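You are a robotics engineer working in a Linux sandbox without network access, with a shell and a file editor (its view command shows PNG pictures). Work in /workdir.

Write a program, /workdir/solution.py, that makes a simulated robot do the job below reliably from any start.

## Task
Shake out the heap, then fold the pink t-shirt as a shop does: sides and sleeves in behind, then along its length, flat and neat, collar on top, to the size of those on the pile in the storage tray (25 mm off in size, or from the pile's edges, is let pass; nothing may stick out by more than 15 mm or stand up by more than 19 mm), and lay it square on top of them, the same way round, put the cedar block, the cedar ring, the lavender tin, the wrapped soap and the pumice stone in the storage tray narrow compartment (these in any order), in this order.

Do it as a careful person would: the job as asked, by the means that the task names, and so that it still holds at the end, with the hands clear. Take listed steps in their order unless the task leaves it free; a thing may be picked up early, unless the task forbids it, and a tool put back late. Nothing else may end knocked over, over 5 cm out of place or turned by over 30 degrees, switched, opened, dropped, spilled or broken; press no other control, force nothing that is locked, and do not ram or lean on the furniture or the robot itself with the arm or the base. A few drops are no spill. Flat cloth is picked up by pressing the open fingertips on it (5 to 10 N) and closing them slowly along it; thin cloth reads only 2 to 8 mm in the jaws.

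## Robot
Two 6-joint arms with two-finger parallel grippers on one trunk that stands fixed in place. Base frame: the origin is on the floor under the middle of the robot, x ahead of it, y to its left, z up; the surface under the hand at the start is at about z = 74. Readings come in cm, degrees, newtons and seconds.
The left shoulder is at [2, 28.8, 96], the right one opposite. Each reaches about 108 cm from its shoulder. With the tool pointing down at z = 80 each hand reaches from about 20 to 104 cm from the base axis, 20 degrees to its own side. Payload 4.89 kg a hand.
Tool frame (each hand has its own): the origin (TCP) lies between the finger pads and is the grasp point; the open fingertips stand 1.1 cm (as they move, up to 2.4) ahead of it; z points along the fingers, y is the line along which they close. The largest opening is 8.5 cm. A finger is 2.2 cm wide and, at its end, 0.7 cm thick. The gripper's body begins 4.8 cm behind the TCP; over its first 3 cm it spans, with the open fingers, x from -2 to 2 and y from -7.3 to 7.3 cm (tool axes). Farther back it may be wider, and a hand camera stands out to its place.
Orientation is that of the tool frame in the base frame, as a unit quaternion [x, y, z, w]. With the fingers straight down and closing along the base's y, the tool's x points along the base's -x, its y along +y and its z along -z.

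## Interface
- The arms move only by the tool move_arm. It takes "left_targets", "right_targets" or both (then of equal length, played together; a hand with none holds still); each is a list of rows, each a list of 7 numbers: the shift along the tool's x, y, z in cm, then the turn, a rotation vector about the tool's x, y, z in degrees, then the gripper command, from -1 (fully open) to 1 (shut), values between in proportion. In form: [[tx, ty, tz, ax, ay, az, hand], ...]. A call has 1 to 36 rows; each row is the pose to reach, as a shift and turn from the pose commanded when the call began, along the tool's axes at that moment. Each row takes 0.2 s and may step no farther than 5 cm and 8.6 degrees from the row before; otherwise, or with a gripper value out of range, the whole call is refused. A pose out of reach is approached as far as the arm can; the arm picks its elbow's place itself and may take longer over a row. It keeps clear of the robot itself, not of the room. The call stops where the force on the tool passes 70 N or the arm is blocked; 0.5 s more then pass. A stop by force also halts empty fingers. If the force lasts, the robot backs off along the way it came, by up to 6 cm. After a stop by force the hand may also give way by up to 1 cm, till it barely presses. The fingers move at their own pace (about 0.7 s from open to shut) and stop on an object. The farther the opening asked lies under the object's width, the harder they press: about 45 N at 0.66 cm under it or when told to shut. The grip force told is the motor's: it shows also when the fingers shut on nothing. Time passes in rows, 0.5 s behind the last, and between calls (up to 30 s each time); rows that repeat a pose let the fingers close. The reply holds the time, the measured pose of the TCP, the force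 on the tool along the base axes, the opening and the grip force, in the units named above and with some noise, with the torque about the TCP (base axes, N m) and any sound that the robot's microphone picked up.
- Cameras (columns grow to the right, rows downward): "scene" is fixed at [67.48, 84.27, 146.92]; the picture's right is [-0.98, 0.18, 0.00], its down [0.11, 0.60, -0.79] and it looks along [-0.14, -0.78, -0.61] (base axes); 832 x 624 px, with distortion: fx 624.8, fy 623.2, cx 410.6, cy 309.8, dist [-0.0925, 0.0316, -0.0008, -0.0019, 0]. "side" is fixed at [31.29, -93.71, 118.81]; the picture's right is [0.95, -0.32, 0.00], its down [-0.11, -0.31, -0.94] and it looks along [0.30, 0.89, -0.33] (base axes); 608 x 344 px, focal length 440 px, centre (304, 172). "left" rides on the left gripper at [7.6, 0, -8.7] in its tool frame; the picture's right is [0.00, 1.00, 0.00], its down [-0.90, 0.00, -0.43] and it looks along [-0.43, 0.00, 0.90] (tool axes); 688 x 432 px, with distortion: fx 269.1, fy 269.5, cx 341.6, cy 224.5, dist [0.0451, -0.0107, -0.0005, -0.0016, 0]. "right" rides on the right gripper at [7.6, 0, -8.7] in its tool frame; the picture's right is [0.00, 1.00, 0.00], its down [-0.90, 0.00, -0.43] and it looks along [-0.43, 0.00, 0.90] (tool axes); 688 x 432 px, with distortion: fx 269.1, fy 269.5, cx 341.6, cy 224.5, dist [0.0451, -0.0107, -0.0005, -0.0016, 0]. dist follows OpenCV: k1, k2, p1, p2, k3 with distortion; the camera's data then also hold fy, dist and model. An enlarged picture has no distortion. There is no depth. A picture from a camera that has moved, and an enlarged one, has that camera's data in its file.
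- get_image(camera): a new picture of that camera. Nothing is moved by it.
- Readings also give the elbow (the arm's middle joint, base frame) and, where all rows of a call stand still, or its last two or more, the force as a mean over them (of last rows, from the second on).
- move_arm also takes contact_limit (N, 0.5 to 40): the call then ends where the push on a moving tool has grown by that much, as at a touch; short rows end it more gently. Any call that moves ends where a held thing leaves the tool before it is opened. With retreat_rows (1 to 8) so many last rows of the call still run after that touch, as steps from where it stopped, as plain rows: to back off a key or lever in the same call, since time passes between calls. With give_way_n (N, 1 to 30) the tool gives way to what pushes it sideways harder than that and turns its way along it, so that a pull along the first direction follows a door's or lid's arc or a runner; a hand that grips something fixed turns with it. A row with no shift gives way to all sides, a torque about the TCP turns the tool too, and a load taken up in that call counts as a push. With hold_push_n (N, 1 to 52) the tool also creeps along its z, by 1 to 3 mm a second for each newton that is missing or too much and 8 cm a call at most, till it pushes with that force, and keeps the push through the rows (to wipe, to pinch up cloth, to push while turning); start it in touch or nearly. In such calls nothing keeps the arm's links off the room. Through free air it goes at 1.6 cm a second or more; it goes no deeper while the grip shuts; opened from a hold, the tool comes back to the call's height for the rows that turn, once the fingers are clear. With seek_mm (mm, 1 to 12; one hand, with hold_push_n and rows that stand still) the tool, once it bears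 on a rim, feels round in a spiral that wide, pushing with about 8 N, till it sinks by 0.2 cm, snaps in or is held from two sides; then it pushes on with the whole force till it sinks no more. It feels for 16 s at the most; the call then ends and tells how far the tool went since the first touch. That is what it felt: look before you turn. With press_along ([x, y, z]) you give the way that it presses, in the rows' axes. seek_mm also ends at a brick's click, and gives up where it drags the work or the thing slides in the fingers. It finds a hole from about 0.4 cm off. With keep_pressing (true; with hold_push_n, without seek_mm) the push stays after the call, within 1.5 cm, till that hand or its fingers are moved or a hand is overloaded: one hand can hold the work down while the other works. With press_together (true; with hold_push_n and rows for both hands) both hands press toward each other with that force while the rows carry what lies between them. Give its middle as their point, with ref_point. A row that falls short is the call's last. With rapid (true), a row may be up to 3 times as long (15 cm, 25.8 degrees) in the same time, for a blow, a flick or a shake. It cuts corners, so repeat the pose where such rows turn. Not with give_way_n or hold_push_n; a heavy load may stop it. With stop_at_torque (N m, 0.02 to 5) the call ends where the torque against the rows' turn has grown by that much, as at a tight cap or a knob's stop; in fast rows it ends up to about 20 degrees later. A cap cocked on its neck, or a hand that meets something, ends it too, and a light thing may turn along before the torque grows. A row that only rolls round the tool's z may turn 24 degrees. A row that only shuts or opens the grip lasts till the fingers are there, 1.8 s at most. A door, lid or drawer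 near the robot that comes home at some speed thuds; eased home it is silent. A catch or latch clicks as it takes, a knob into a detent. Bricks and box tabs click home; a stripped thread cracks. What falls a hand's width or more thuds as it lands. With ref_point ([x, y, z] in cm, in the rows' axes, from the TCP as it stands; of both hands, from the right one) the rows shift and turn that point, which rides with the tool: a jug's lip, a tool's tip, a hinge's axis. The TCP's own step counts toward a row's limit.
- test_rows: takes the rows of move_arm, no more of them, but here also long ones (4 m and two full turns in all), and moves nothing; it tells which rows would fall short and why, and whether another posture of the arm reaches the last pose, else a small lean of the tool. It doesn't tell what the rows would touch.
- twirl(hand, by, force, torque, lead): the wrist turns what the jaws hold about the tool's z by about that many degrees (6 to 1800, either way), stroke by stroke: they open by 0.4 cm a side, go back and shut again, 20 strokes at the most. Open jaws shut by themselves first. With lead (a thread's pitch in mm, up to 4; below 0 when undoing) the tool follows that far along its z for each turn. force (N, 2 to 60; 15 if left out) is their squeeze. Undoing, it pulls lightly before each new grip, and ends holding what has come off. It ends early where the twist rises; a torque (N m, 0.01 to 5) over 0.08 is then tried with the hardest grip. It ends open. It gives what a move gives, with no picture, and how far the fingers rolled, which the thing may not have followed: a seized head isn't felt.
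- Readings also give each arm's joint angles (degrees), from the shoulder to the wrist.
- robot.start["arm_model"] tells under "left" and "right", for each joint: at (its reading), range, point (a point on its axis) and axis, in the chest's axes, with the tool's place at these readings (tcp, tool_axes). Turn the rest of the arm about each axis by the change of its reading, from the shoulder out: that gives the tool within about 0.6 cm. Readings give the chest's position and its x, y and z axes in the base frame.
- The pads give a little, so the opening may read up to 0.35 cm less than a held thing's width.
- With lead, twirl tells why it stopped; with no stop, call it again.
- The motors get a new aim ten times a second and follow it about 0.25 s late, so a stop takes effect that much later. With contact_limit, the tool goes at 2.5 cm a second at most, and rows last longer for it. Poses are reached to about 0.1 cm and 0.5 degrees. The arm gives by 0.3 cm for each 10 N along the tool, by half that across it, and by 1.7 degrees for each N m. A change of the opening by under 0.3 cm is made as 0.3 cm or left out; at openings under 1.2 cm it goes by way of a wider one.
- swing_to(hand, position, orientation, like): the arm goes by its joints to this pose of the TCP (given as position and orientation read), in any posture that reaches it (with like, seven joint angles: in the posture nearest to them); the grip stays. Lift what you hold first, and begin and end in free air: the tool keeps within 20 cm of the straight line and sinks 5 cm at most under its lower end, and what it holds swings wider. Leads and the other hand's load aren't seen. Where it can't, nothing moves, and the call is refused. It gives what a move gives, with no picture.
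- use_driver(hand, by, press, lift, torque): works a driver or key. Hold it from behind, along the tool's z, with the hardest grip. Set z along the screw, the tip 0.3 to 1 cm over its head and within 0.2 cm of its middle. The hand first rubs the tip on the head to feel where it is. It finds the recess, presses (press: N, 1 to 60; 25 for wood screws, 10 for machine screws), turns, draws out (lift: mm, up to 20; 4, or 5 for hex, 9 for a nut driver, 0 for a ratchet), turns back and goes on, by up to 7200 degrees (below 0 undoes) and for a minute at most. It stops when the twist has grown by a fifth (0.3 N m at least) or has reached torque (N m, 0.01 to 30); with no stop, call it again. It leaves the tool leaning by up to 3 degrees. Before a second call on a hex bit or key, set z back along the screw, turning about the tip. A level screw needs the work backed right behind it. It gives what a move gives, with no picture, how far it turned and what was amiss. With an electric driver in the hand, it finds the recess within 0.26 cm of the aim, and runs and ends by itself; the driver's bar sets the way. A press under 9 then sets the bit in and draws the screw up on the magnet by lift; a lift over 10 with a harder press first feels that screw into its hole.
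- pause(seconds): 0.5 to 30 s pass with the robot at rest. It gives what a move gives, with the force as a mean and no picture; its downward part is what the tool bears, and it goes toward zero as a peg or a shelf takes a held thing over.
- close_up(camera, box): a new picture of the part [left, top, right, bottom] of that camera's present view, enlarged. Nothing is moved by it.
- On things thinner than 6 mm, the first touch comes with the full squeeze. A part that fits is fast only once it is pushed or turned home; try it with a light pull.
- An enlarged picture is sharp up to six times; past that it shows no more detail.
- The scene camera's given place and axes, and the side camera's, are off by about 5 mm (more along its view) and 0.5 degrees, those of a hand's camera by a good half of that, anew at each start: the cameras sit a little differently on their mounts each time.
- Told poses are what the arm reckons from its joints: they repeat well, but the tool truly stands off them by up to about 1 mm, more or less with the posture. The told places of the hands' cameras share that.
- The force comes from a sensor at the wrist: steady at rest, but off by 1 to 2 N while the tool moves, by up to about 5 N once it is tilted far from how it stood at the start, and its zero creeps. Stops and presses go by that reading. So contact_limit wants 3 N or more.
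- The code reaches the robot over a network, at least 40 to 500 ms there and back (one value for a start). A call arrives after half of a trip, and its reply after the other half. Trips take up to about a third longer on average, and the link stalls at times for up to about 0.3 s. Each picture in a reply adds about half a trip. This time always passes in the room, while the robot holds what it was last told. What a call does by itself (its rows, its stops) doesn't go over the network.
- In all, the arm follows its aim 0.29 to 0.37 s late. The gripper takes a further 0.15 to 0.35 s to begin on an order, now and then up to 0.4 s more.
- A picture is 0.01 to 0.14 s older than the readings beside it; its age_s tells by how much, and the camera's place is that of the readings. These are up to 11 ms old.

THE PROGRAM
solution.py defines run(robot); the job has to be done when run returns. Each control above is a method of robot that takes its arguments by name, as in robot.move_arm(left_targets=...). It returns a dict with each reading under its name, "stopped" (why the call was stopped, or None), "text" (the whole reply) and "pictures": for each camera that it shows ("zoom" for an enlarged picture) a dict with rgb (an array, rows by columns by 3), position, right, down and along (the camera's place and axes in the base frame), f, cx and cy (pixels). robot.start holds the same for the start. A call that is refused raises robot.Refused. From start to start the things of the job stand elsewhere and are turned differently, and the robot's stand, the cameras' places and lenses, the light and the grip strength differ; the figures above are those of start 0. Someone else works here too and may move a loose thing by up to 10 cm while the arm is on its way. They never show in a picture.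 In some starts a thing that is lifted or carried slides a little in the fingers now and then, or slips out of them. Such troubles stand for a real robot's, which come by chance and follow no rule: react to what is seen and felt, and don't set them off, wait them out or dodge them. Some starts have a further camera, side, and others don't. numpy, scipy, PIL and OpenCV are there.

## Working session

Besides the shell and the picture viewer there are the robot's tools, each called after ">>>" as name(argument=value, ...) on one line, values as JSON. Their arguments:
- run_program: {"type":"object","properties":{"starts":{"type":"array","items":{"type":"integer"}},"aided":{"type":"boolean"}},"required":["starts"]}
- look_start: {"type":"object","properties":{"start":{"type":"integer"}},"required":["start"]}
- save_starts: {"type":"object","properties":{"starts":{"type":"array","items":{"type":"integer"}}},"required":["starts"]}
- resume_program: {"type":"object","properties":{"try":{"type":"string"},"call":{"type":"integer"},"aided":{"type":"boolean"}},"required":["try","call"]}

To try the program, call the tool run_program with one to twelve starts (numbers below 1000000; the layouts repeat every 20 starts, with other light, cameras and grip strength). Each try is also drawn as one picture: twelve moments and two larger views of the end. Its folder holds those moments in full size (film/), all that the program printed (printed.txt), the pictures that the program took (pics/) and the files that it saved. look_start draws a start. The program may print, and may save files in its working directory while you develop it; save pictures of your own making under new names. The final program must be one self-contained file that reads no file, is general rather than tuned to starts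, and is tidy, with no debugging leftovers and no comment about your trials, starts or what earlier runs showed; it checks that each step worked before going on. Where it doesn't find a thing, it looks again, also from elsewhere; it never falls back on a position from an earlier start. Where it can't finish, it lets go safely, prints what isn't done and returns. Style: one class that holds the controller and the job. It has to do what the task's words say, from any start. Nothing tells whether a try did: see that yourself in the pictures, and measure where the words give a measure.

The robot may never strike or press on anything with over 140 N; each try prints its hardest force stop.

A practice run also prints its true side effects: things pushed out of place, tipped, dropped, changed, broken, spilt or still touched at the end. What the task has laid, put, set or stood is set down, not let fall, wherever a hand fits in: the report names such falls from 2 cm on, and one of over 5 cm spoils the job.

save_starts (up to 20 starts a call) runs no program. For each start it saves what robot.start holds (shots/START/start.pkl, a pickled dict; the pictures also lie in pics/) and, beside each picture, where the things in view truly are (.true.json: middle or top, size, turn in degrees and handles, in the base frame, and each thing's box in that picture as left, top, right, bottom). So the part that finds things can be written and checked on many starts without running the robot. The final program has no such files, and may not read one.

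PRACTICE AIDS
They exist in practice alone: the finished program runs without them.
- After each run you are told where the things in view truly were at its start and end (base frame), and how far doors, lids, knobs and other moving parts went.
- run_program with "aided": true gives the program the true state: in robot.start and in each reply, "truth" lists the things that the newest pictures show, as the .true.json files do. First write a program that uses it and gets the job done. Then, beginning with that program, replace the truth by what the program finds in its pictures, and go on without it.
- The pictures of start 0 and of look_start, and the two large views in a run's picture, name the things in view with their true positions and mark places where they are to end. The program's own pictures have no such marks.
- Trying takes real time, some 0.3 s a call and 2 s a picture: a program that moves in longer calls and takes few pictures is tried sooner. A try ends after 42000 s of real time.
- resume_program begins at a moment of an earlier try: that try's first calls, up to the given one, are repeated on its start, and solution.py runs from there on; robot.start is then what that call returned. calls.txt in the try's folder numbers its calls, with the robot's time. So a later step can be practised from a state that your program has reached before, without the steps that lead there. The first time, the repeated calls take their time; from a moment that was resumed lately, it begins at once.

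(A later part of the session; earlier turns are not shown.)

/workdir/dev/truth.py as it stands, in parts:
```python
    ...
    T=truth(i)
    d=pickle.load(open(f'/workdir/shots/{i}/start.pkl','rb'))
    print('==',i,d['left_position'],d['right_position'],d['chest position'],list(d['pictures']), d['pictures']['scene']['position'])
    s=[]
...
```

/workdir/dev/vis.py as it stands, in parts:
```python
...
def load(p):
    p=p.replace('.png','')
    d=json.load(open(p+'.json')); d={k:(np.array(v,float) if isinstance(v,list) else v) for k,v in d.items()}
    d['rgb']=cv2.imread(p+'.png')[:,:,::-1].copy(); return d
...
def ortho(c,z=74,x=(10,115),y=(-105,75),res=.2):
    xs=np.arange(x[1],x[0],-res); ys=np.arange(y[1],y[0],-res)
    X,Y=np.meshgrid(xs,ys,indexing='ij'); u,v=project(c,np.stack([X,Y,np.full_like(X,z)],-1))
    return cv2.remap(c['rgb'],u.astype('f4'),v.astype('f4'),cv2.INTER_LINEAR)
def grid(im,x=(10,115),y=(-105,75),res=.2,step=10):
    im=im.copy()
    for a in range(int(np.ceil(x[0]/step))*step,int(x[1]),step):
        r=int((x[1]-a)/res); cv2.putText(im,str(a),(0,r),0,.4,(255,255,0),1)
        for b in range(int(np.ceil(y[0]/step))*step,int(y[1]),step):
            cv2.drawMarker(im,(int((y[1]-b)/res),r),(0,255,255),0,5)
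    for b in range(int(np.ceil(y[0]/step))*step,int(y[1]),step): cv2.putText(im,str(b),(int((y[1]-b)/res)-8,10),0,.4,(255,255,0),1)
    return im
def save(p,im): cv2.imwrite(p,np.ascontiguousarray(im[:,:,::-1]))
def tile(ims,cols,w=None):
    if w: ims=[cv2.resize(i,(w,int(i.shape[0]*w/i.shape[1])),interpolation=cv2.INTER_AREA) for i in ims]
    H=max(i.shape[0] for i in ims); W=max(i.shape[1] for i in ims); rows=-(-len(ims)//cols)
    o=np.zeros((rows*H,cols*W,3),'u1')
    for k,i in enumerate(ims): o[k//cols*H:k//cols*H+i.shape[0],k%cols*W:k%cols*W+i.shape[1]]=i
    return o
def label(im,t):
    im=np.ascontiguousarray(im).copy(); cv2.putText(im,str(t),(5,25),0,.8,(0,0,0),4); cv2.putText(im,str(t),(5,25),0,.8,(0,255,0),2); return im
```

View /workdir/dev/o.png

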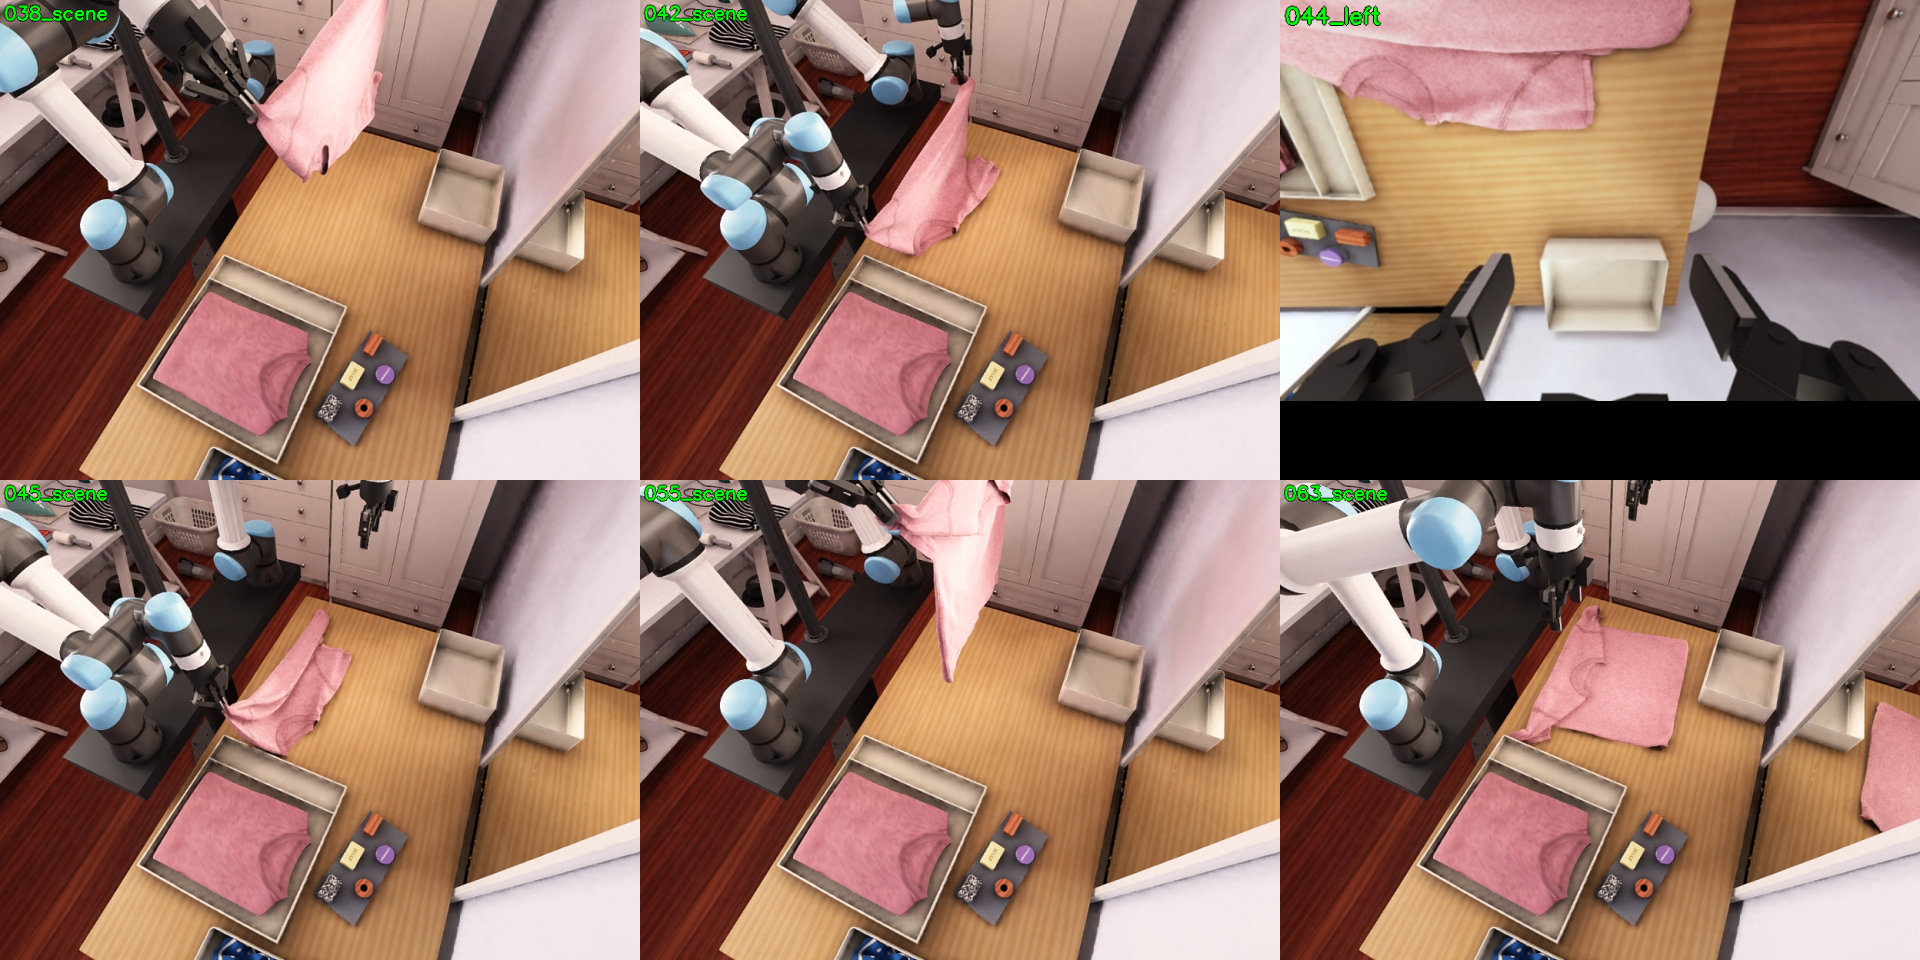

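View /workdir/start0/pics/000_scene.png

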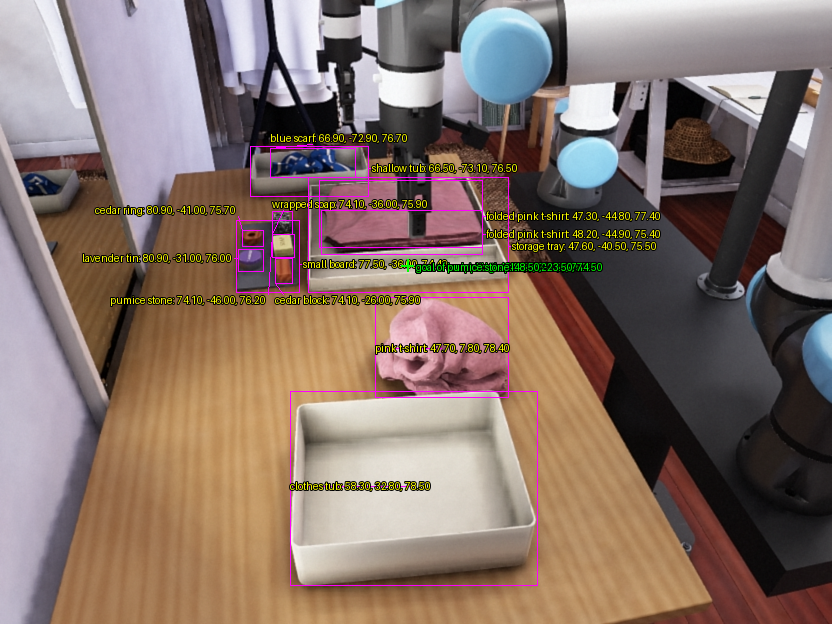

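```bash
cd /workdir; for s in 0 3 8 10 15; do echo == $s; grep -v '^      T' runs/004_start$s/log.txt | grep -E 'down|pinch|both|stretch|low|raised' | sed -E 's/ +/ /g' | cut -c1-150; done; ls runs/004_start10/pics runs/004_start15/pics | grep png | tr '\n' ' '; sed -n 14,22p runs/004_start7/calls.txt | cut -c1-300
```

```text
== 0
214s c19.7 top pinch | l 47.7 7.8 86.0 F -0.4 -0.2 -0.4 w0.4 | r 48.8 -26.6 122.7 F -0.4 0.9 -0.9 w8.52
low 126.80000000000078 593
834s c35.4 down | l 45.4 41.7 88.1 F -0.2 -1.2 -1.1 w0.36 | r 55.5 10.5 75.7 F 0.2 0.1 0.4 w8.52
1071s c41.6 pinch w8.5 n8 push7 | l 45.4 41.7 88.1 F 0.0 -1.5 -1.1 w0.36 | r 55.6 10.6 76.5 F -0.1 0.0 7.1 w0.44
1121s c43.0 raised | l 45.4 41.7 88.1 F -0.1 -1.2 -1.1 w0.36 | r 55.6 10.6 86.2 F 0.6 -0.6 -0.4 w0.44
low 87.60000000000022 3461
1968s c62.3 down | l 44.0 12.2 75.7 F -0.4 -0.3 0.4 w8.52 | r 45.1 -22.1 125.5 F 1.7 -1.4 -1.6 w0.4
2287s c68.5 pinch w8.5 n8 push7 | l 44.1 12.2 76.5 F 0.9 -2.9 7.1 w0.48 | r 45.1 -22.1 125.5 F 0.7 -1.2 -0.8 w0.4
2366s c69.9 raised | l 44.1 12.1 86.2 F -0.4 0.4 -1.4 w0.48 | r 45.1 -22.1 125.5 F 1.6 -0.9 -1.1 w0.4
2612s c74.0 both | l 48.1 46.9 140.0 F -0.5 -2.9 -2.0 w0.48 | r 48.0 -21.0 140.0 F 0.8 0.5 -1.2 w0.4
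2661s c75.0 stretch 35 | l 48.0 48.0 140.0 F -0.5 -4.0 -1.4 w0.48 | r 47.9 -22.0 140.0 F 1.3 3.0 -1.3 w0.4
3070s c87.1 down | l 41.9 21.0 75.8 F -0.2 0.0 1.7 w8.52 | r 33.2 -21.1 100.0 F 0.8 -0.9 0.1 w0.4
3328s c92.9 pinch w8.5 n8 push7 | l 42.0 21.0 77.0 F 0.0 -2.3 6.3 w0.64 | r 33.2 -21.1 100.0 F 1.2 -0.6 -0.4 w0.4
3394s c94.5 raised | l 41.9 21.0 91.7 F -0.4 -0.2 -1.1 w0.64 | r 33.2 -21.1 100.0 F 1.2 -0.6 -0.5 w0.4
3517s c98.1 both | l 48.1 41.0 150.0 F -0.2 -3.8 -1.5 w0.64 | r 48.0 -14.7 150.0 F 1.4 1.5 -1.3 w0.4
== 3
77s c18.2 down | l 47.5 1.3 76.3 F -0.6 -0.2 0.4 w6.0 | r 53.8 -21.6 122.6 F 1.7 2.2 -0.6 w8.53
552s c27.9 pinch w6 n8 push7 | l 47.6 1.3 76.7 F 0.6 0.2 7.0 w0.72 | r 53.8 -21.6 122.6 F 1.5 2.5 -0.6 w8.53
low 98.80000000000038 2992
1096s c42.6 down | l 50.1 46.9 116.1 F -0.8 -0.1 -1.3 w0.68 | r 64.9 16.2 76.3 F -0.8 -0.5 -0.3 w6.08
1277s c48.3 pinch w6 n8 push7 | l 50.1 46.9 116.2 F -0.6 0.0 -1.9 w0.68 | r 64.9 16.2 76.7 F -1.9 -0.7 7.6 w0.48
1342s c49.7 raised | l 50.2 46.9 116.1 F -0.9 -0.5 -2.3 w0.68 | r 64.9 16.2 86.4 F -0.4 0.4 -0.8 w0.48
low 94.80000000000032 4484
2256s c70.6 down | l 44.9 12.2 76.4 F -0.5 -0.5 0.2 w5.92 | r 50.0 -17.0 118.4 F -0.3 -0.4 -2.5 w0.44
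2811s c80.9 pinch w6 n8 push7 | l 45.0 12.2 76.6 F -2.2 0.6 8.8 w0.72 | r 50.0 -17.0 118.4 F -0.1 -0.6 -2.5 w0.44
2856s c82.2 raised | l 45.0 12.2 86.3 F -0.4 0.0 0.0 w0.72 | r 50.0 -17.0 118.4 F 0.1 -0.7 -2.7 w0.44
3014s c87.1 both | l 53.1 51.8 140.2 F -1.0 -5.3 -3.2 w0.8 | r 53.0 -15.9 140.0 F 1.1 5.7 -2.5 w0.52
3423s c98.9 down | l 38.0 51.5 99.9 F 0.2 0.2 -1.1 w0.68 | r 43.1 7.9 76.4 F -1.3 0.2 1.0 w6.0
3575s c103.9 pinch w6 n8 push7 | l 38.0 51.5 99.9 F 0.4 0.1 -0.7 w0.68 | r 43.1 7.9 76.8 F -0.9 -0.9 7.3 w0.4
3654s c105.4 raised | l 38.1 51.4 99.9 F 0.0 -0.2 -1.0 w0.68 | r 43.1 7.8 91.5 F -0.1 0.4 -1.6 w0.4
3772s c109.0 both | l 53.0 46.0 150.1 F -1.6 0.9 -2.4 w0.68 | r 53.2 -10.2 149.9 F -0.2 0.5 -2.4 w0.4
3804s c110.1 stretch 30 | l 52.9 48.1 150.0 F -0.6 -1.3 -1.7 w0.68 | r 53.0 -11.9 150.0 F 0.9 0.6 -2.1 w0.4
3837s c111.0 stretch 32 | l 53.0 49.8 150.0 F -1.3 -4.0 -2.4 w0.72 | r 53.0 -14.0 150.0 F 0.0 3.2 -2.2 w0.4
== 8
77s c18.4 down | l 58.4 7.8 75.7 F 0.1 -0.2 1.8 w8.51 | r 53.8 -31.6 122.6 F -0.6 0.8 0.2 w8.51
571s c28.5 pinch w8.5 n4 push10 | l 58.5 7.8 76.8 F 1.3 0.3 10.7 w0.84 | r 53.8 -31.6 122.6 F -0.9 0.7 0.9 w8.51
low 98.00000000000037 3517
1248s c45.5 down | l 50.2 37.0 117.0 F -1.5 0.7 0.0 w0.76 | r 45.7 7.1 75.7 F 0.2 -0.3 0.5 w8.51
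1647s c52.0 pinch w8.5 n4 push10 | l 50.2 37.0 117.0 F -1.2 0.8 0.1 w0.76 | r 45.9 7.2 76.7 F 0.7 -0.9 10.2 w0.49
1747s c53.6 raised | l 50.2 37.0 117.0 F -1.5 0.8 0.1 w0.76 | r 45.8 7.1 86.2 F -0.3 0.1 -0.9 w0.49
low 96.40000000000035 2383
2808s c75.2 down | l 57.7 14.2 75.6 F -0.1 0.2 -0.3 w8.51 | r 50.2 -27.0 108.9 F -0.2 1.0 -0.7 w0.46
3116s c85.2 pinch w8.5 n4 push10 | l 57.8 14.2 76.6 F -1.8 -1.6 9.0 w0.65 | r 50.2 -27.0 108.9 F -0.5 0.4 -0.7 w0.46
3167s c86.7 raised | l 57.8 14.2 86.2 F -0.2 -0.5 -1.2 w0.65 | r 50.2 -27.0 108.9 F -0.7 0.8 -0.5 w0.46
3387s c91.5 both | l 53.2 41.8 140.2 F -1.5 -7.0 0.1 w0.76 | r 53.0 -25.8 140.0 F -0.7 9.7 -0.7 w0.53
3878s c106.2 down | l 38.1 41.2 99.8 F -0.8 0.0 -0.4 w0.61 | r 44.9 3.7 75.9 F -0.3 -0.8 4.1 w8.51
4286s c115.8 pinch w8.5 n4 push10 | l 38.1 41.3 99.8 F -0.7 -0.1 -0.4 w0.61 | r 45.0 3.8 77.0 F 0.3 1.9 10.0 w0.76
4345s c117.5 raised | l 38.1 41.2 99.8 F -0.6 -0.3 -0.4 w0.61 | r 45.0 3.7 91.5 F 0.1 0.2 -1.0 w0.68
4526s c121.4 both | l 53.0 35.9 150.1 F -2.1 -0.8 0.3 w0.65 | r 53.2 -19.8 150.0 F -0.5 3.8 -0.4 w0.68
4593s c122.5 stretch 29 | l 53.0 36.9 150.0 F -1.7 -3.3 0.1 w0.68 | r 53.0 -20.8 150.0 F -0.8 6.3 0.1 w0.72
== 10
90s c19.2 down | l 54.5 14.0 75.8 F 1.3 -0.3 0.0 w8.48 | r 48.8 -26.6 122.7 F -1.4 -1.4 1.6 w8.52
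328s c23.5 pinch w8.5 n1 push7 | l 54.5 14.0 76.7 F 1.9 0.7 7.1 w0.8 | r 48.8 -26.6 122.7 F -1.4 -1.5 1.7 w8.52
low 98.40000000000038 3525
1065s c41.0 down | l 45.1 42.1 116.7 F -0.1 -0.6 -1.0 w0.77 | r 50.1 11.1 75.7 F -0.1 0.4 0.4 w8.52
1379s c48.7 pinch w8.5 n1 push7 | l 45.1 42.1 116.7 F 0.1 -0.7 -0.8 w0.77 | r 50.1 11.1 76.6 F 0.0 0.6 6.0 w0.53
1489s c50.2 raised | l 45.1 42.1 116.7 F 0.1 -0.5 -0.8 w0.77 | r 50.1 11.2 86.3 F -0.3 0.6 -1.0 w0.53
low 97.60000000000036 3986
2589s c72.3 down | l 44.6 6.7 75.8 F 0.4 -0.3 3.4 w8.57 | r 44.9 -21.9 119.7 F -0.7 -0.9 0.5 w0.48
2841s c77.2 pinch w8.5 n1 push7 | l 44.6 6.7 77.1 F 0.1 0.2 7.0 w0.68 | r 44.9 -21.9 119.7 F -0.8 -1.0 0.3 w0.48
2900s c78.6 raised | l 44.6 6.7 86.9 F 0.7 -0.5 -1.4 w0.68 | r 45.0 -21.9 119.7 F -0.8 -1.2 0.3 w0.48
3089s c84.3 both | l 48.0 46.9 140.1 F 0.0 -6.4 -1.7 w0.48 | r 48.0 -20.9 140.0 F -1.3 4.3 0.3 w0.53
3648s c101.2 down | l 56.0 21.8 75.7 F 0.3 -0.5 -0.3 w8.52 | r 33.0 -20.1 100.0 F -0.2 -0.3 -0.1 w0.48
3829s c106.3 pinch w8.5 n1 push7 | l 56.1 21.8 76.7 F -0.6 0.3 7.2 w0.44 | r 33.0 -20.2 100.0 F -0.3 -0.4 -0.1 w0.48
3897s c108.0 raised | l 56.0 21.9 91.3 F 0.3 -0.6 -1.1 w0.41 | r 33.0 -20.1 100.0 F -0.4 -0.5 0.0 w0.48
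4070s c111.6 both | l 48.1 41.3 150.0 F 0.3 -1.2 -1.6 w0.44 | r 48.1 -14.7 149.9 F -1.1 -1.5 0.5 w0.48
4165s c112.7 stretch 30 | l 48.0 43.0 150.0 F -0.6 -1.8 -1.4 w0.44 | r 48.0 -17.0 150.0 F -1.5 -0.5 0.7 w0.48
4200s c113.8 stretch 32 | l 48.0 44.9 150.0 F -0.4 -3.7 -0.8 w0.44 | r 48.0 -19.1 150.1 F -1.4 1.5 0.8 w0.48
== 15
213s c20.4 top pinch | l 52.7 17.8 86.0 F 0.5 0.1 0.2 w0.43 | r 53.8 -16.6 122.6 F 0.8 1.3 -2.7 w8.53
low 126.00000000000077 514
923s c38.4 down | l 49.9 51.8 89.0 F 0.1 -0.8 -0.3 w0.4 | r 39.7 23.3 76.4 F 0.9 -0.4 -0.2 w5.9
1245s c47.7 pinch w6 n4 push10 | l 49.8 51.8 89.0 F 0.2 -0.6 -0.4 w0.4 | r 39.8 23.3 76.5 F -1.0 0.2 11.8 w0.65
1306s c49.3 raised | l 49.8 51.8 89.0 F 0.1 -0.6 -0.2 w0.4 | r 39.8 23.3 86.0 F 0.7 0.3 -0.8 w0.61
low 92.8000000000003 5785
2242s c71.0 down | l 48.8 23.2 76.4 F -0.2 0.0 -0.1 w6.01 | r 49.7 -11.9 121.3 F -0.2 2.0 -2.4 w0.61
2491s c76.1 pinch w6 n4 push10 | l 48.9 23.2 76.6 F 1.2 0.0 9.8 w0.43 | r 49.7 -11.9 121.3 F -0.2 1.8 -2.4 w0.61
2563s c77.6 raised | l 48.9 23.2 86.2 F 0.2 -0.4 -0.8 w0.43 | r 49.7 -11.9 121.3 F 0.6 1.2 -1.8 w0.61
2801s c83.1 both | l 53.0 56.9 140.0 F -0.1 -1.6 1.3 w0.4 | r 53.1 -10.9 139.9 F -0.7 1.6 -3.1 w0.61
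2833s c84.2 stretch 35 | l 53.0 57.9 140.1 F -0.5 -1.8 1.7 w0.4 | r 53.0 -12.1 140.0 F -0.4 2.4 -1.6 w0.65
2876s c85.5 stretch 36 | l 53.0 59.1 139.9 F 0.1 -2.4 1.6 w0.4 | r 53.0 -13.0 140.0 F -0.8 2.9 -2.4 w0.65
3237s c99.6 down | l 58.1 35.1 76.3 F 0.7 -0.2 0.6 w6.05 | r 38.0 -12.0 100.0 F 0.8 0.3 -1.2 w0.61
3421s c105.0 pinch w6 n4 push10 | l 58.2 35.1 76.6 F 0.1 0.9 10.2 w0.4 | r 37.9 -12.0 100.0 F 0.6 0.3 -1.3 w0.61
3471s c106.7 raised | l 58.1 35.2 91.2 F 0.4 -0.4 -0.7 w0.4 | r 38.0 -12.0 100.0 F 1.0 0.2 -1.0 w0.61
3570s c110.4 both | l 52.7 51.1 149.9 F -0.1 -0.4 1.3 w0.4 | r 52.8 -4.9 150.0 F -1.5 1.5 -2.5 w0.61
3612s c111.5 stretch 30 | l 53.0 53.0 150.1 F -0.6 -1.2 1.5 w0.4 | r 53.0 -7.0 150.0 F -1.2 2.0 -3.0 w0.61
3656s c112.7 stretch 31 | l 53.0 54.0 150.0 F -0.2 -1.6 1.8 w0.4 | r 53.0 -8.0 150.0 F -0.4 1.9 -3.4 w0.61
3690s c113.8 stretch 32 | l 53.0 55.0 150.0 F -0.3 -1.7 1.6 w0.4 | r 53.0 -9.0 150.0 F 0.1 2.3 -2.4 w0.65
3721s c114.9 stretch 33 | l 53.1 56.0 150.0 F -0.4 -1.9 1.9 w0.4 | r 53.0 -9.9 150.1 F -1.0 3.1 -2.7 w0.65
3751s c116.0 stretch 34 | l 52.9 57.0 150.0 F -0.3 -3.6 1.6 w0.43 | r 52.9 -11.0 150.0 F -0.7 5.3 -2.2 w0.68
000_left.png 000_right.png 000_scene.png 000_side.png 005_left.png 011_right.png 012_scene.png 015_right.png 016_scene.png 021_right.png 022_scene.png 026_left.png 028_scene.png 031_left.png 032_scene.png 037_left.png 038_scene.png 040_scene.png 041_left.png 042_right.png 044_scene.png 047_left.png 048_scene.png 057_scene.png 058_left.png 059_right.png 063_left.png 064_right.png 065_scene.png 066_zoom.png 000_left.png 000_right.png 000_scene.png 000_side.png 005_left.png 010_right.png 011_scene.png 014_right.png 015_scene.png 020_right.png 021_scene.png 025_left.png 027_scene.png 030_left.png 031_scene.png 036_left.png 037_scene.png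 042_scene.png 043_left.png 044_right.png 046_scene.png 048_left.png 050_scene.png 062_scene.png 063_left.png 064_right.png 068_left.png 069_right.png 070_scene.png 071_zoom.png 14 42.7 s move_arm
15 42.8 s get_image
16 42.9 s get_image
17 47.5 s move_arm
18 51.8 s move_arm
19 51.9 s get_image
20 52.0 s get_image
21 57.0 s move_arm
22 57.1 s get_image
```

```bash
cd /workdir; cat > /tmp/t1.py <<'E'
import sys; sys.path.insert(0,'dev')
from vis import *
import glob,re
ims=[]
for s in [7,10,15,0,3,8]:
    L=sorted(glob.glob(f'runs/004_start{s}/pics/*.png')); n=[p.split('/')[-1][:-4] for p in L]
    # pictures after the first left+right pair (diagonal hold)
    k=[i for i in range(5,len(n)-1) if n[i].endswith('left') and n[i+1].endswith('right')][0]
    print(s,n[k-1:k+5])
    for j in (k+2,k+3,k+4): ims.append(label(load(L[j])['rgb'],f'{s} {n[j]}'))
save('dev/o.png',tile([cv2.resize(i,(520,int(i.shape[0]*520/i.shape[1])),interpolation=cv2.INTER_AREA) for i in ims[3:]],3)[:1950])
E
python3 /tmp/t1.py
```

```text
7 ['038_scene', '039_left', '040_right', '042_scene', '044_left', '045_scene']
10 ['040_scene', '041_left', '042_right', '044_scene', '047_left', '048_scene']
15 ['042_scene', '043_left', '044_right', '046_scene', '048_left', '050_scene']
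0 ['040_scene', '041_left', '042_right', '044_scene', '046_left', '047_scene']
3 ['041_scene', '042_left', '043_right', '045_scene', '047_right', '048_scene']
8 ['040_scene', '041_left', '042_right', '044_scene', '046_right', '047_scene']
```

View /workdir/dev/o.png

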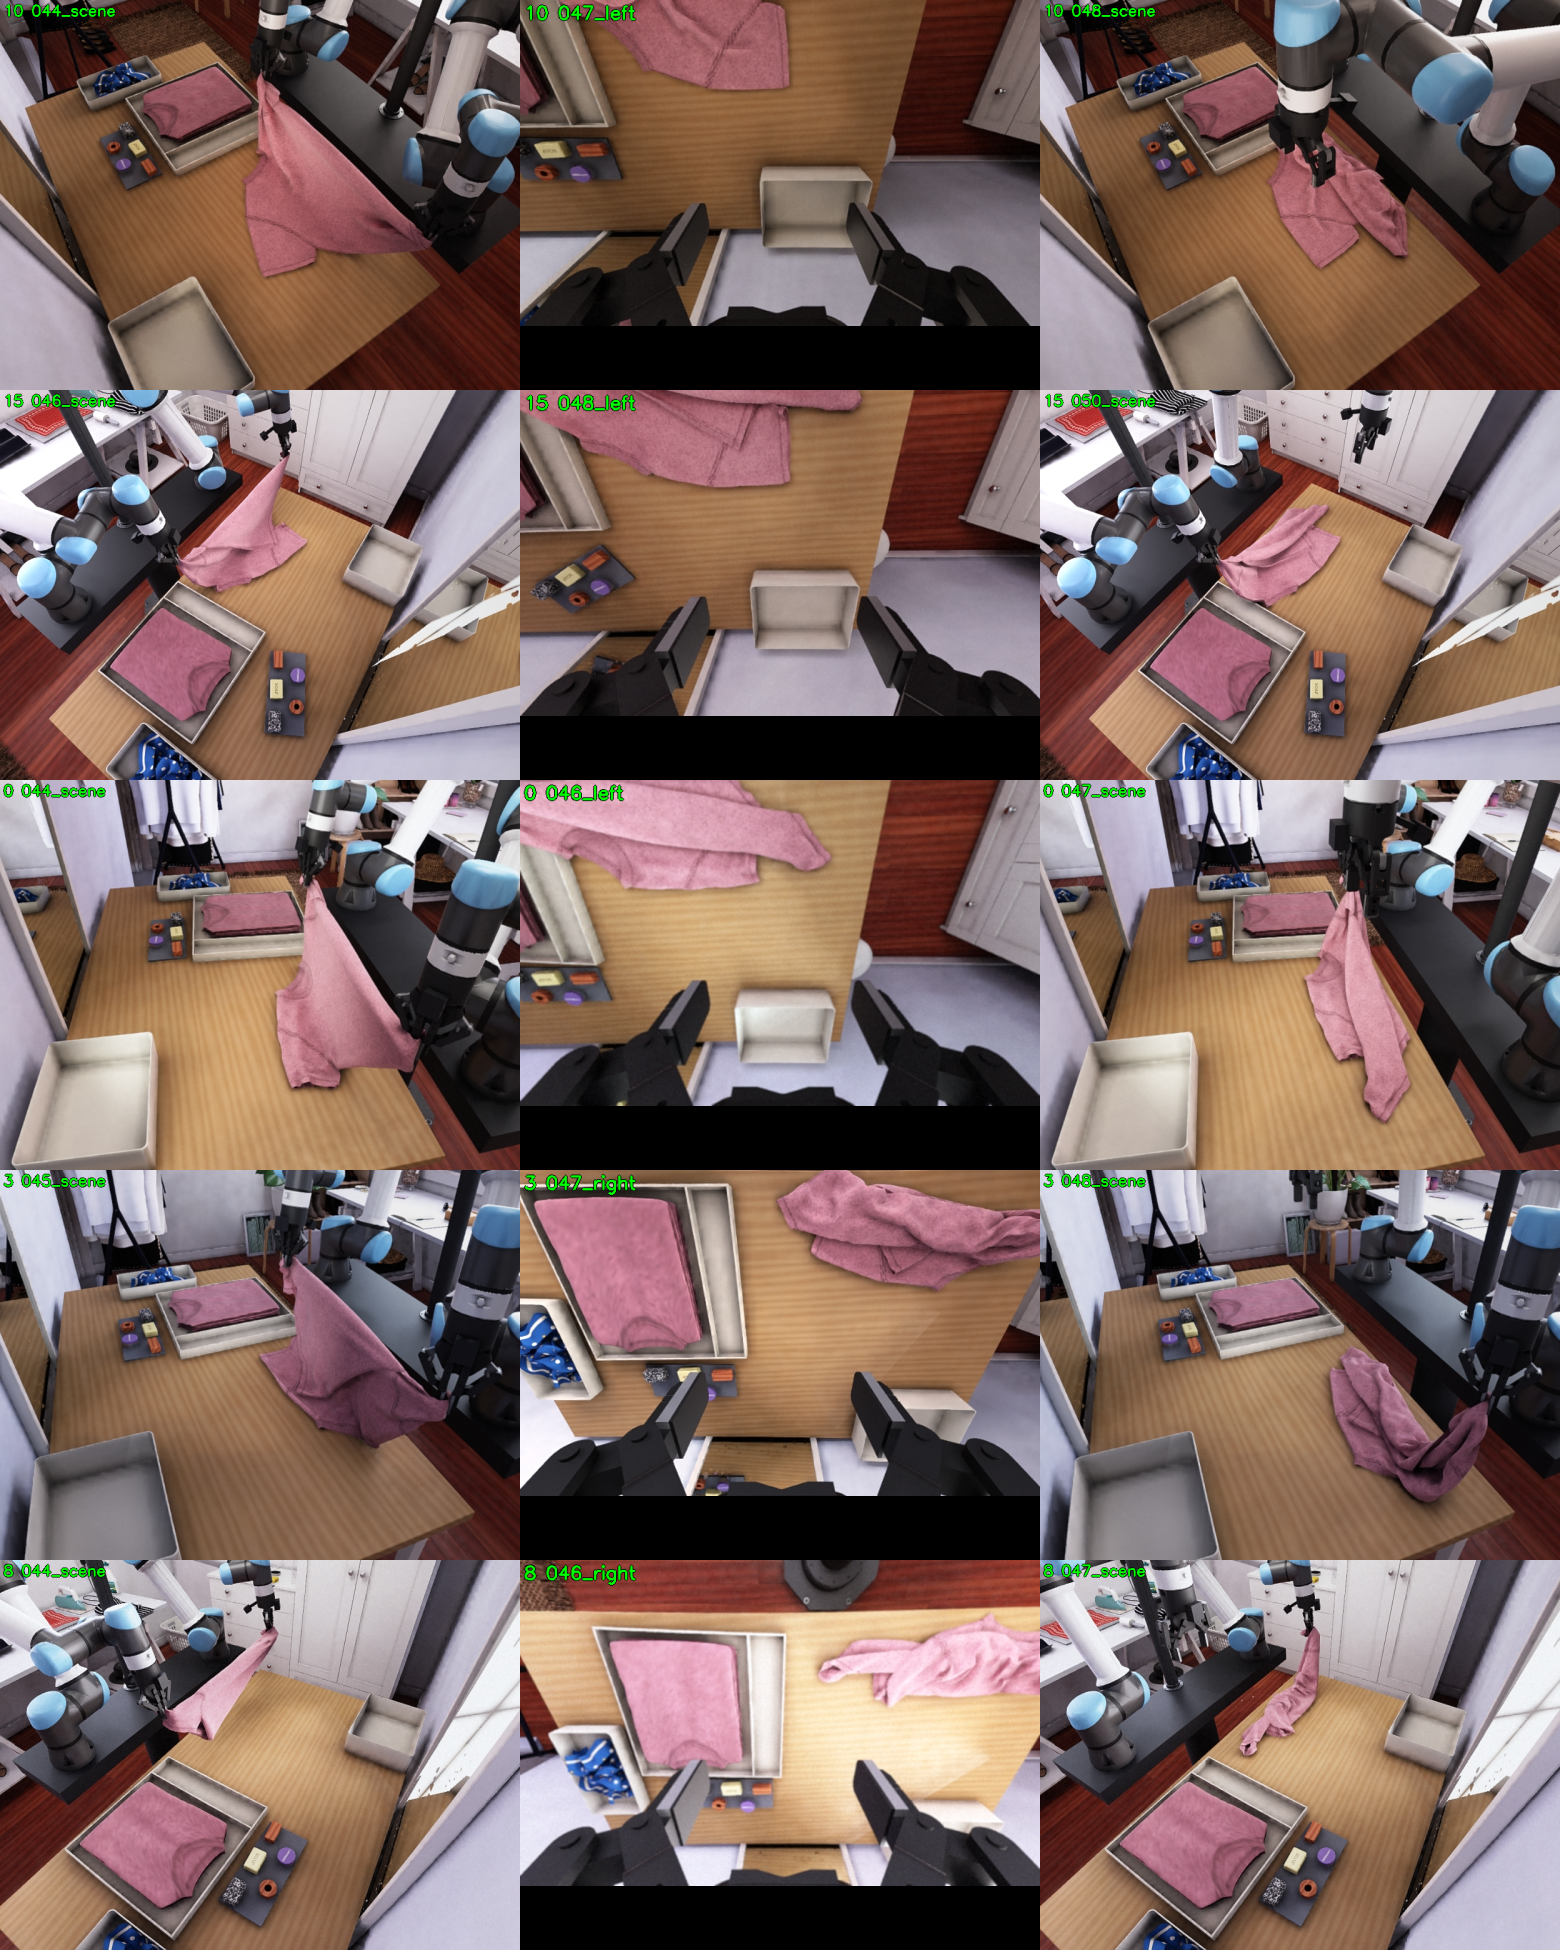

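```bash
cd /workdir; cat > /tmp/t1.py <<'E'
import sys; sys.path.insert(0,'dev')
from vis import *
ims=[]
for p,x,y in [('004_start10/pics/047_left',(25,80),(-25,50)),('004_start15/pics/048_left',(25,80),(-10,65)),('004_start7/pics/044_left',(20,75),(-30,45)),('004_start7/pics/061_left',(22,77),(-32,43)),('004_start10/pics/063_left',(22,77),(-22,53)),('004_start15/pics/068_left',(22,77),(-12,63))]:
    c=load('runs/'+p); ims.append(grid(ortho(c,74.4,x,y,.1),x,y,.1,5))
save('dev/o.png',tile(ims,2))
E
python3 /tmp/t1.py; for s in 10 15; do grep -A1 -E 'look' runs/004_start$s/log.txt | grep ' T '; done
```

```text
      T 23.3 12.2 75.6 , 35.4 36.6 74.2 , 58.4 23.5 74.2 , 31.9 -20.3 98.7 , 48.2 -12.6 74.2 top 101.0 open 0.41
      T 75.6 -9.3 74.2 , 67.6 35.4 74.1 , 29.5 47.8 76.4 , 28.6 -17.1 76.0 , 43.4 14.0 74.6 top 78.4 open 0.67
      T 51.9 27.9 75.1 , 43.6 53.1 74.3 , 60.3 36.5 74.2 , 37.9 -12.1 98.7 , 55.4 -0.4 74.2 top 100.1 open 0.42
      T 78.4 0.5 76.0 , 71.4 46.3 74.2 , 30.2 58.6 76.0 , 32.2 -9.7 78.0 , 43.3 24.2 74.6 top 78.6 open 0.72
```

View /workdir/dev/o.png

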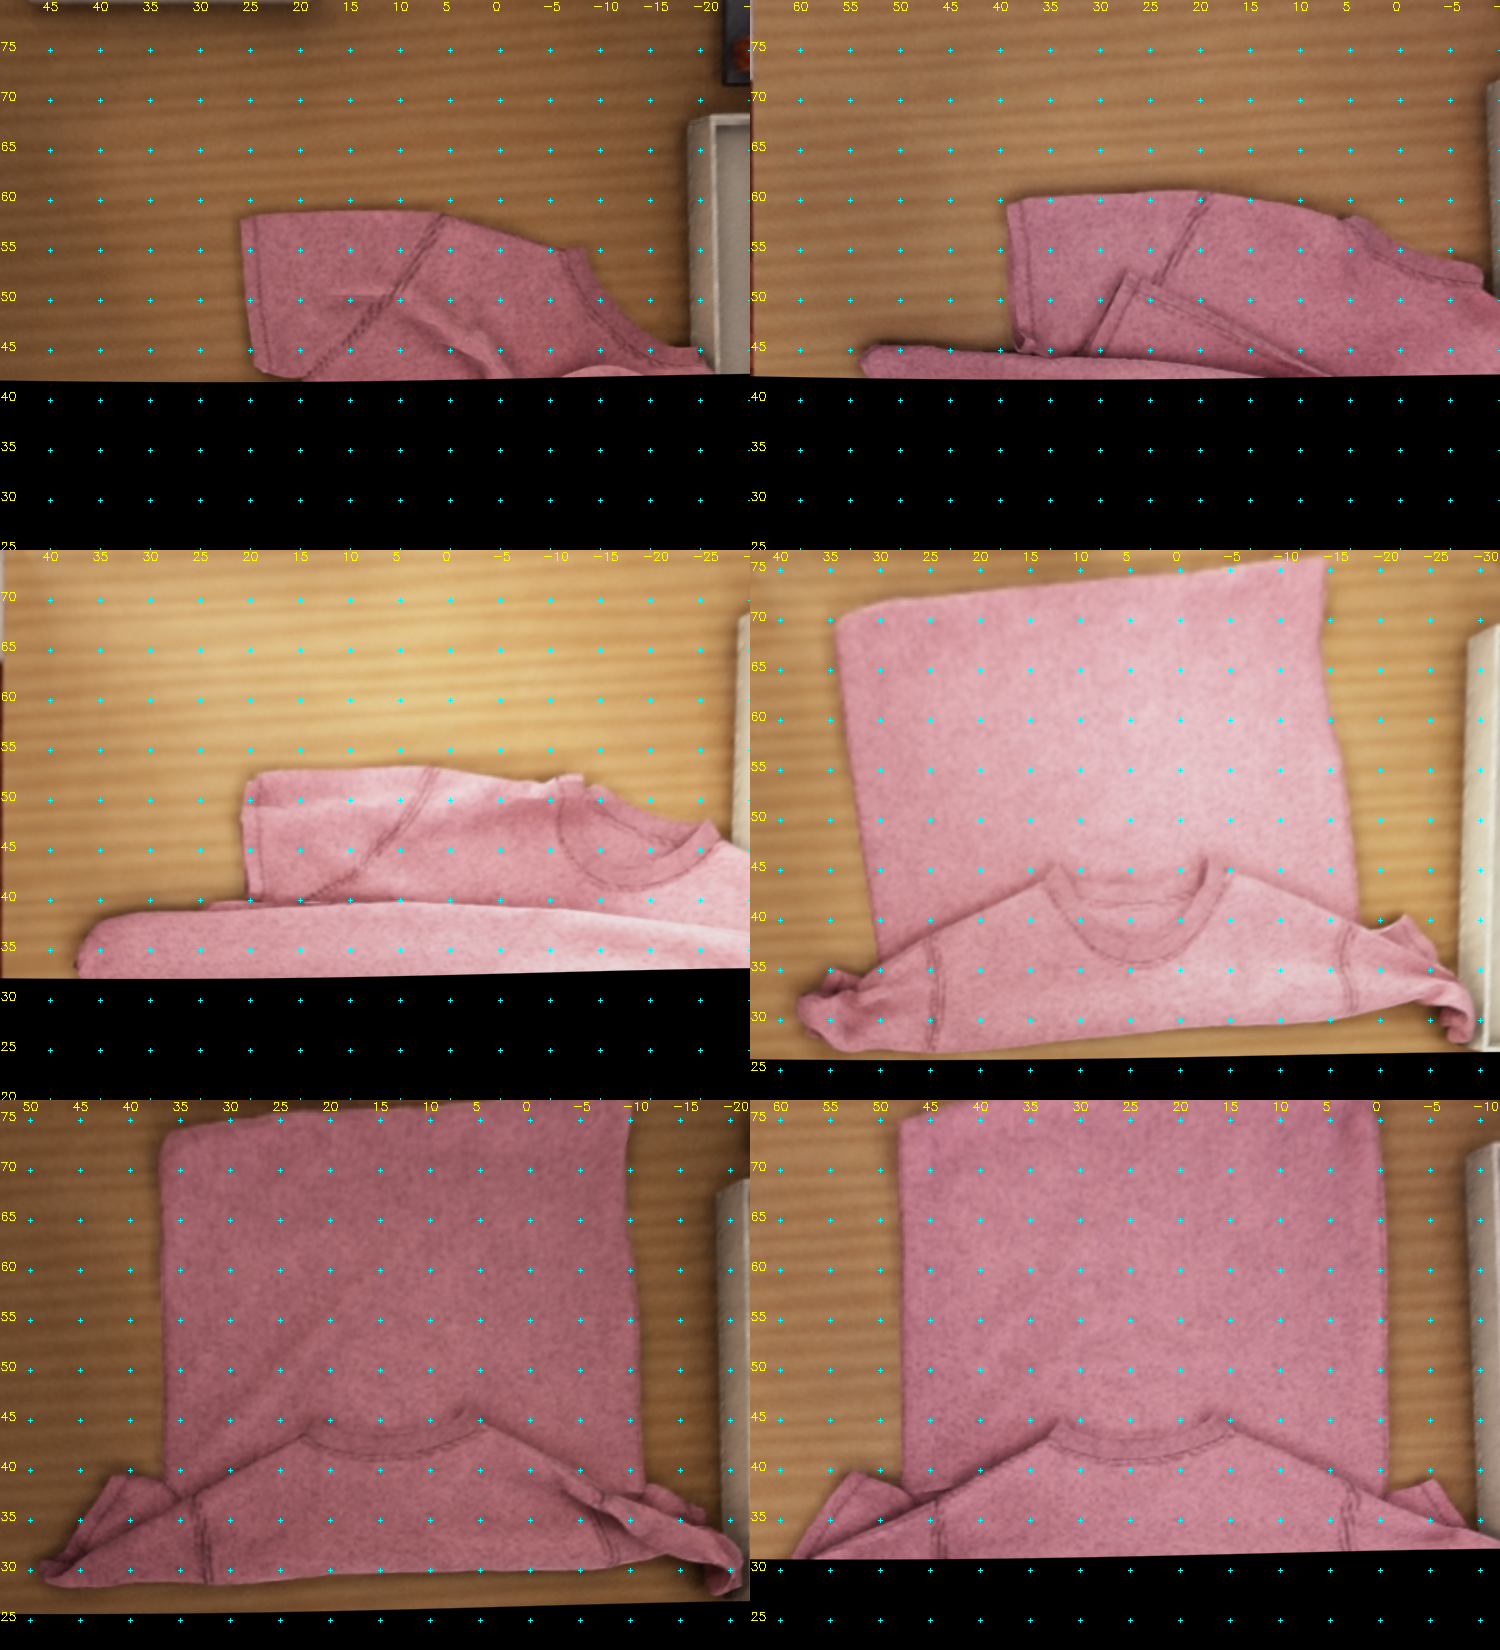

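```bash
cd /workdir
cat > /tmp/t1.py <<'E'
import sys,pickle,glob; sys.path.insert(0,'dev')
from vis import *
for i in range(0,20,3):
    d=pickle.load(open(f'shots/{i}/start.pkl','rb')); print(i,d['chest position'],[round(d['pictures'][c]['f']) for c in('left','right')],d['pictures']['left']['rgb'].shape,[round(d['pictures']['left'][k]) for k in('cx','cy')],list(d['pictures']))
print([k for k in d if k!='pictures'])
ims=[load(p)['rgb'] for p in glob.glob('shots/*/pics/000_left.png')+glob.glob('shots/*/pics/000_right.png')+glob.glob('runs/003*/pics/00[1-9]_left.png')+glob.glob('runs/003*/pics/00[1-9]_right.png')]
print(len(ims),{i.shape for i in ims})
ims=[i for i in ims if i.shape==ims[0].shape]
dark=np.mean([(i.max(2)<75) for i in ims],0)
o=np.repeat((dark*255).astype('u1')[...,None],3,2)
for u in range(0,688,50):
    for v in range(0,432,50): cv2.drawMarker(o,(u,v),(255,0,0),0,6)
print(glob.glob('runs/003_start7/pics/*.png'))
save('dev/o.png',tile([o,ims[3]],2))
E
python3 /tmp/t1.py; cat dev/truth.py; cat shots/0/pics/000_scene.true.json | head -c 2500
```

```text
0 [0.0, 0.01, 95.98] [269, 269] (432, 688, 3) [342, 224] ['scene', 'right', 'left', 'side']
3 [-0.01, 0.0, 95.97] [269, 269] (432, 688, 3) [342, 224] ['scene', 'right', 'left', 'side']
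6 [-0.0, -0.01, 96.0] [269, 269] (432, 688, 3) [342, 224] ['scene', 'right', 'left', 'side']
9 [-0.01, 0.01, 96.0] [269, 269] (432, 688, 3) [342, 224] ['scene', 'right', 'left', 'side']
12 [0.01, 0.01, 96.02] [269, 269] (432, 688, 3) [342, 224] ['scene', 'right', 'left', 'side']
15 [0.01, -0.01, 96.02] [269, 269] (432, 688, 3) [342, 224] ['scene', 'right', 'left', 'side']
18 [-0.0, -0.0, 96.01] [269, 269] (432, 688, 3) [342, 224] ['scene', 'right', 'left', 'side']
['stopped', 'text', 'clock', 'left_position', 'left_orientation', 'left_wrist_force', 'left_torque', 'left_gripper_width', 'left_grip_force', 'left_joint angles', 'left_elbow', 'right_position', 'right_orientation', 'right_wrist_force', 'right_torque', 'right_gripper_width', 'right_grip_force', 'right_joint angles', 'right_elbow', 'chest position', 'chest axes', 'arm_model']
64 {(432, 688, 3)}
['runs/003_start7/pics/002_left.png', 'runs/003_start7/pics/000_scene.png', 'runs/003_start7/pics/005_zoom.png', 'runs/003_start7/pics/003_right.png', 'runs/003_start7/pics/000_left.png', 'runs/003_start7/pics/000_right.png', 'runs/003_start7/pics/004_scene.png', 'runs/003_start7/pics/000_side.png']
import json,glob,pickle
def truth(i):
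    T={}
    for f in sorted(glob.glob(f'/workdir/shots/{i}/pics/*.true.json')):
        for t in json.load(open(f))['things']:
            k=t['name']
            if k.startswith('folded'): k+=str(round(t['centre'][2]))
            T.setdefault(k,t)
    return T
if __name__=='__main__':
  for i in range(20):
    T=truth(i)
    d=pickle.load(open(f'/workdir/shots/{i}/start.pkl','rb'))
    print('==',i,d['left_position'],d['right_position'],d['chest position'],list(d['pictures']), d['pictures']['scene']['position'])
    s=[]
    for k,t in T.items():
        if k in('cedar block','cedar ring','lavender tin','wrapped soap','pumice stone'): continue
        s.append(f"{k[:22]} {t.get('centre',t.get('top'))} {t.get('size','')} {t.get('yaw','')}")
    print('   '+' | '.join(s))
{"time_s": 0.0, "things": [{"name": "pink t-shirt", "centre": [47.7, 7.8, 78.4], "corners": [[41.1, -6.7, 74.7], [58.5, 0.6, 75.0], [54.0, 15.3, 80.1], [38.7, 14.8, 74.3]], "top_z": 88.4, "own_corners": [[38.3, 7.0, 74.3], [48.7, 9.6, 74.2], [39.6, -4.8, 75.2], [40.8, 13.7, 74.1]], "lies_open": 0.12, "neck": [58.6, 4.6, 74.4], "box": [375, 297, 508, 397]}, {"name": "cedar block", "centre": [74.1, -26.0, 75.9], "size": [6.0, 3.0, 2.2], "yaw": -86.0, "tilt": 0, "foot_top_z": [74.8, 77.0], "box": [275, 258, 292, 283]}, {"name": "storage tray narrow compartment", "top": [48.5, -23.5, 74.5], "size": [7.8, 39.8], "yaw": -93.0}, {"name": "cedar ring", "centre": [80.9, -41.0, 75.7], "size": [4.4, 4.2, 1.8], "yaw": -94.0, "tilt": 0, "foot_top_z": [74.8, 76.6], "box": [242, 230, 263, 246]}, {"name": "lavender tin", "centre": [80.9, -31.0, 76.0], "size": [4.8, 4.8, 2.4], "yaw": -94.0, "tilt": 0, "foot_top_z": [74.8, 77.2], "box": [238, 249, 263, 271]}, {"name": "wrapped soap", "centre": [74.1, -36.0, 75.9], "size":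 [6.2, 4.0, 2.2], "yaw": -86.0, "tilt": 0, "foot_top_z": [74.8, 77.0], "box": [272, 234, 294, 257]}, {"name": "pumice stone", "centre": [74.1, -46.0, 76.2], "size": [6.0, 3.8, 2.8], "yaw": -86.0, "tilt": 0, "foot_top_z": [74.8, 77.6], "box": [272, 211, 292, 234]}, {"name": "folded pink t-shirt", "centre": [47.3, -44.8, 77.4], "size": [28.6, 37.2, 2.0], "yaw": -92.0, "tilt": 0, "foot_top_z": [76.5, 78.4], "box": [319, 180, 482, 247]}, {"name": "folded pink t-shirt", "centre": [48.2, -44.9, 75.4], "size": [28.6, 37.2, 2.0], "yaw": -94.0, "tilt": 0, "foot_top_z": [74.1, 76.7], "box": [321, 210, 482, 254]}, {"name": "storage tray", "centre": [47.6, -40.5, 75.5], "size": [43.0, 41.0, 3.0], "yaw": -93.0, "tilt": 0, "foot_top_z": [74.0, 77.0], "box": [308, 177, 508, 292]}, {"name": "small board", "centre": [77.5, -36.0, 74.4], "size": [27.0, 12.5, 0.8], "yaw": -90.0, "tilt": 0, "foot_top_z": [74.0, 74.8], "box": [236, 220, 299, 292]}, {"name": "clothes tub", "centre": [58.3, 32.8, 78.5], "size": [23.2, 29.0, 9.0], "yaw": -94.0, "tilt": 0, "foot_top_z": [74.0, 83.0], "box": [290, 391, 537, 585]}, {"name": "blue scarf", "centre": [66.9, -72.9, 76.7], "corners": [[58.7, -80.7, 75.6], [76.6, -80.4, 74.6], [75.5, -65.4, 77.1], [56.3, -65.8, 76.4]], "top_z": 81.3, "own_corners": [[73.5, -65.9, 74.4], [57.9, -66.7, 74.4], [58.3, -77.6, 74.4], [76.6, -80.4, 74.6]], "lies_open": 0.28, "box": [270, 148, 355, 177]}, {"name": "shallow tub", "centre": [66.5, -73.1, 76.5], "siz
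```

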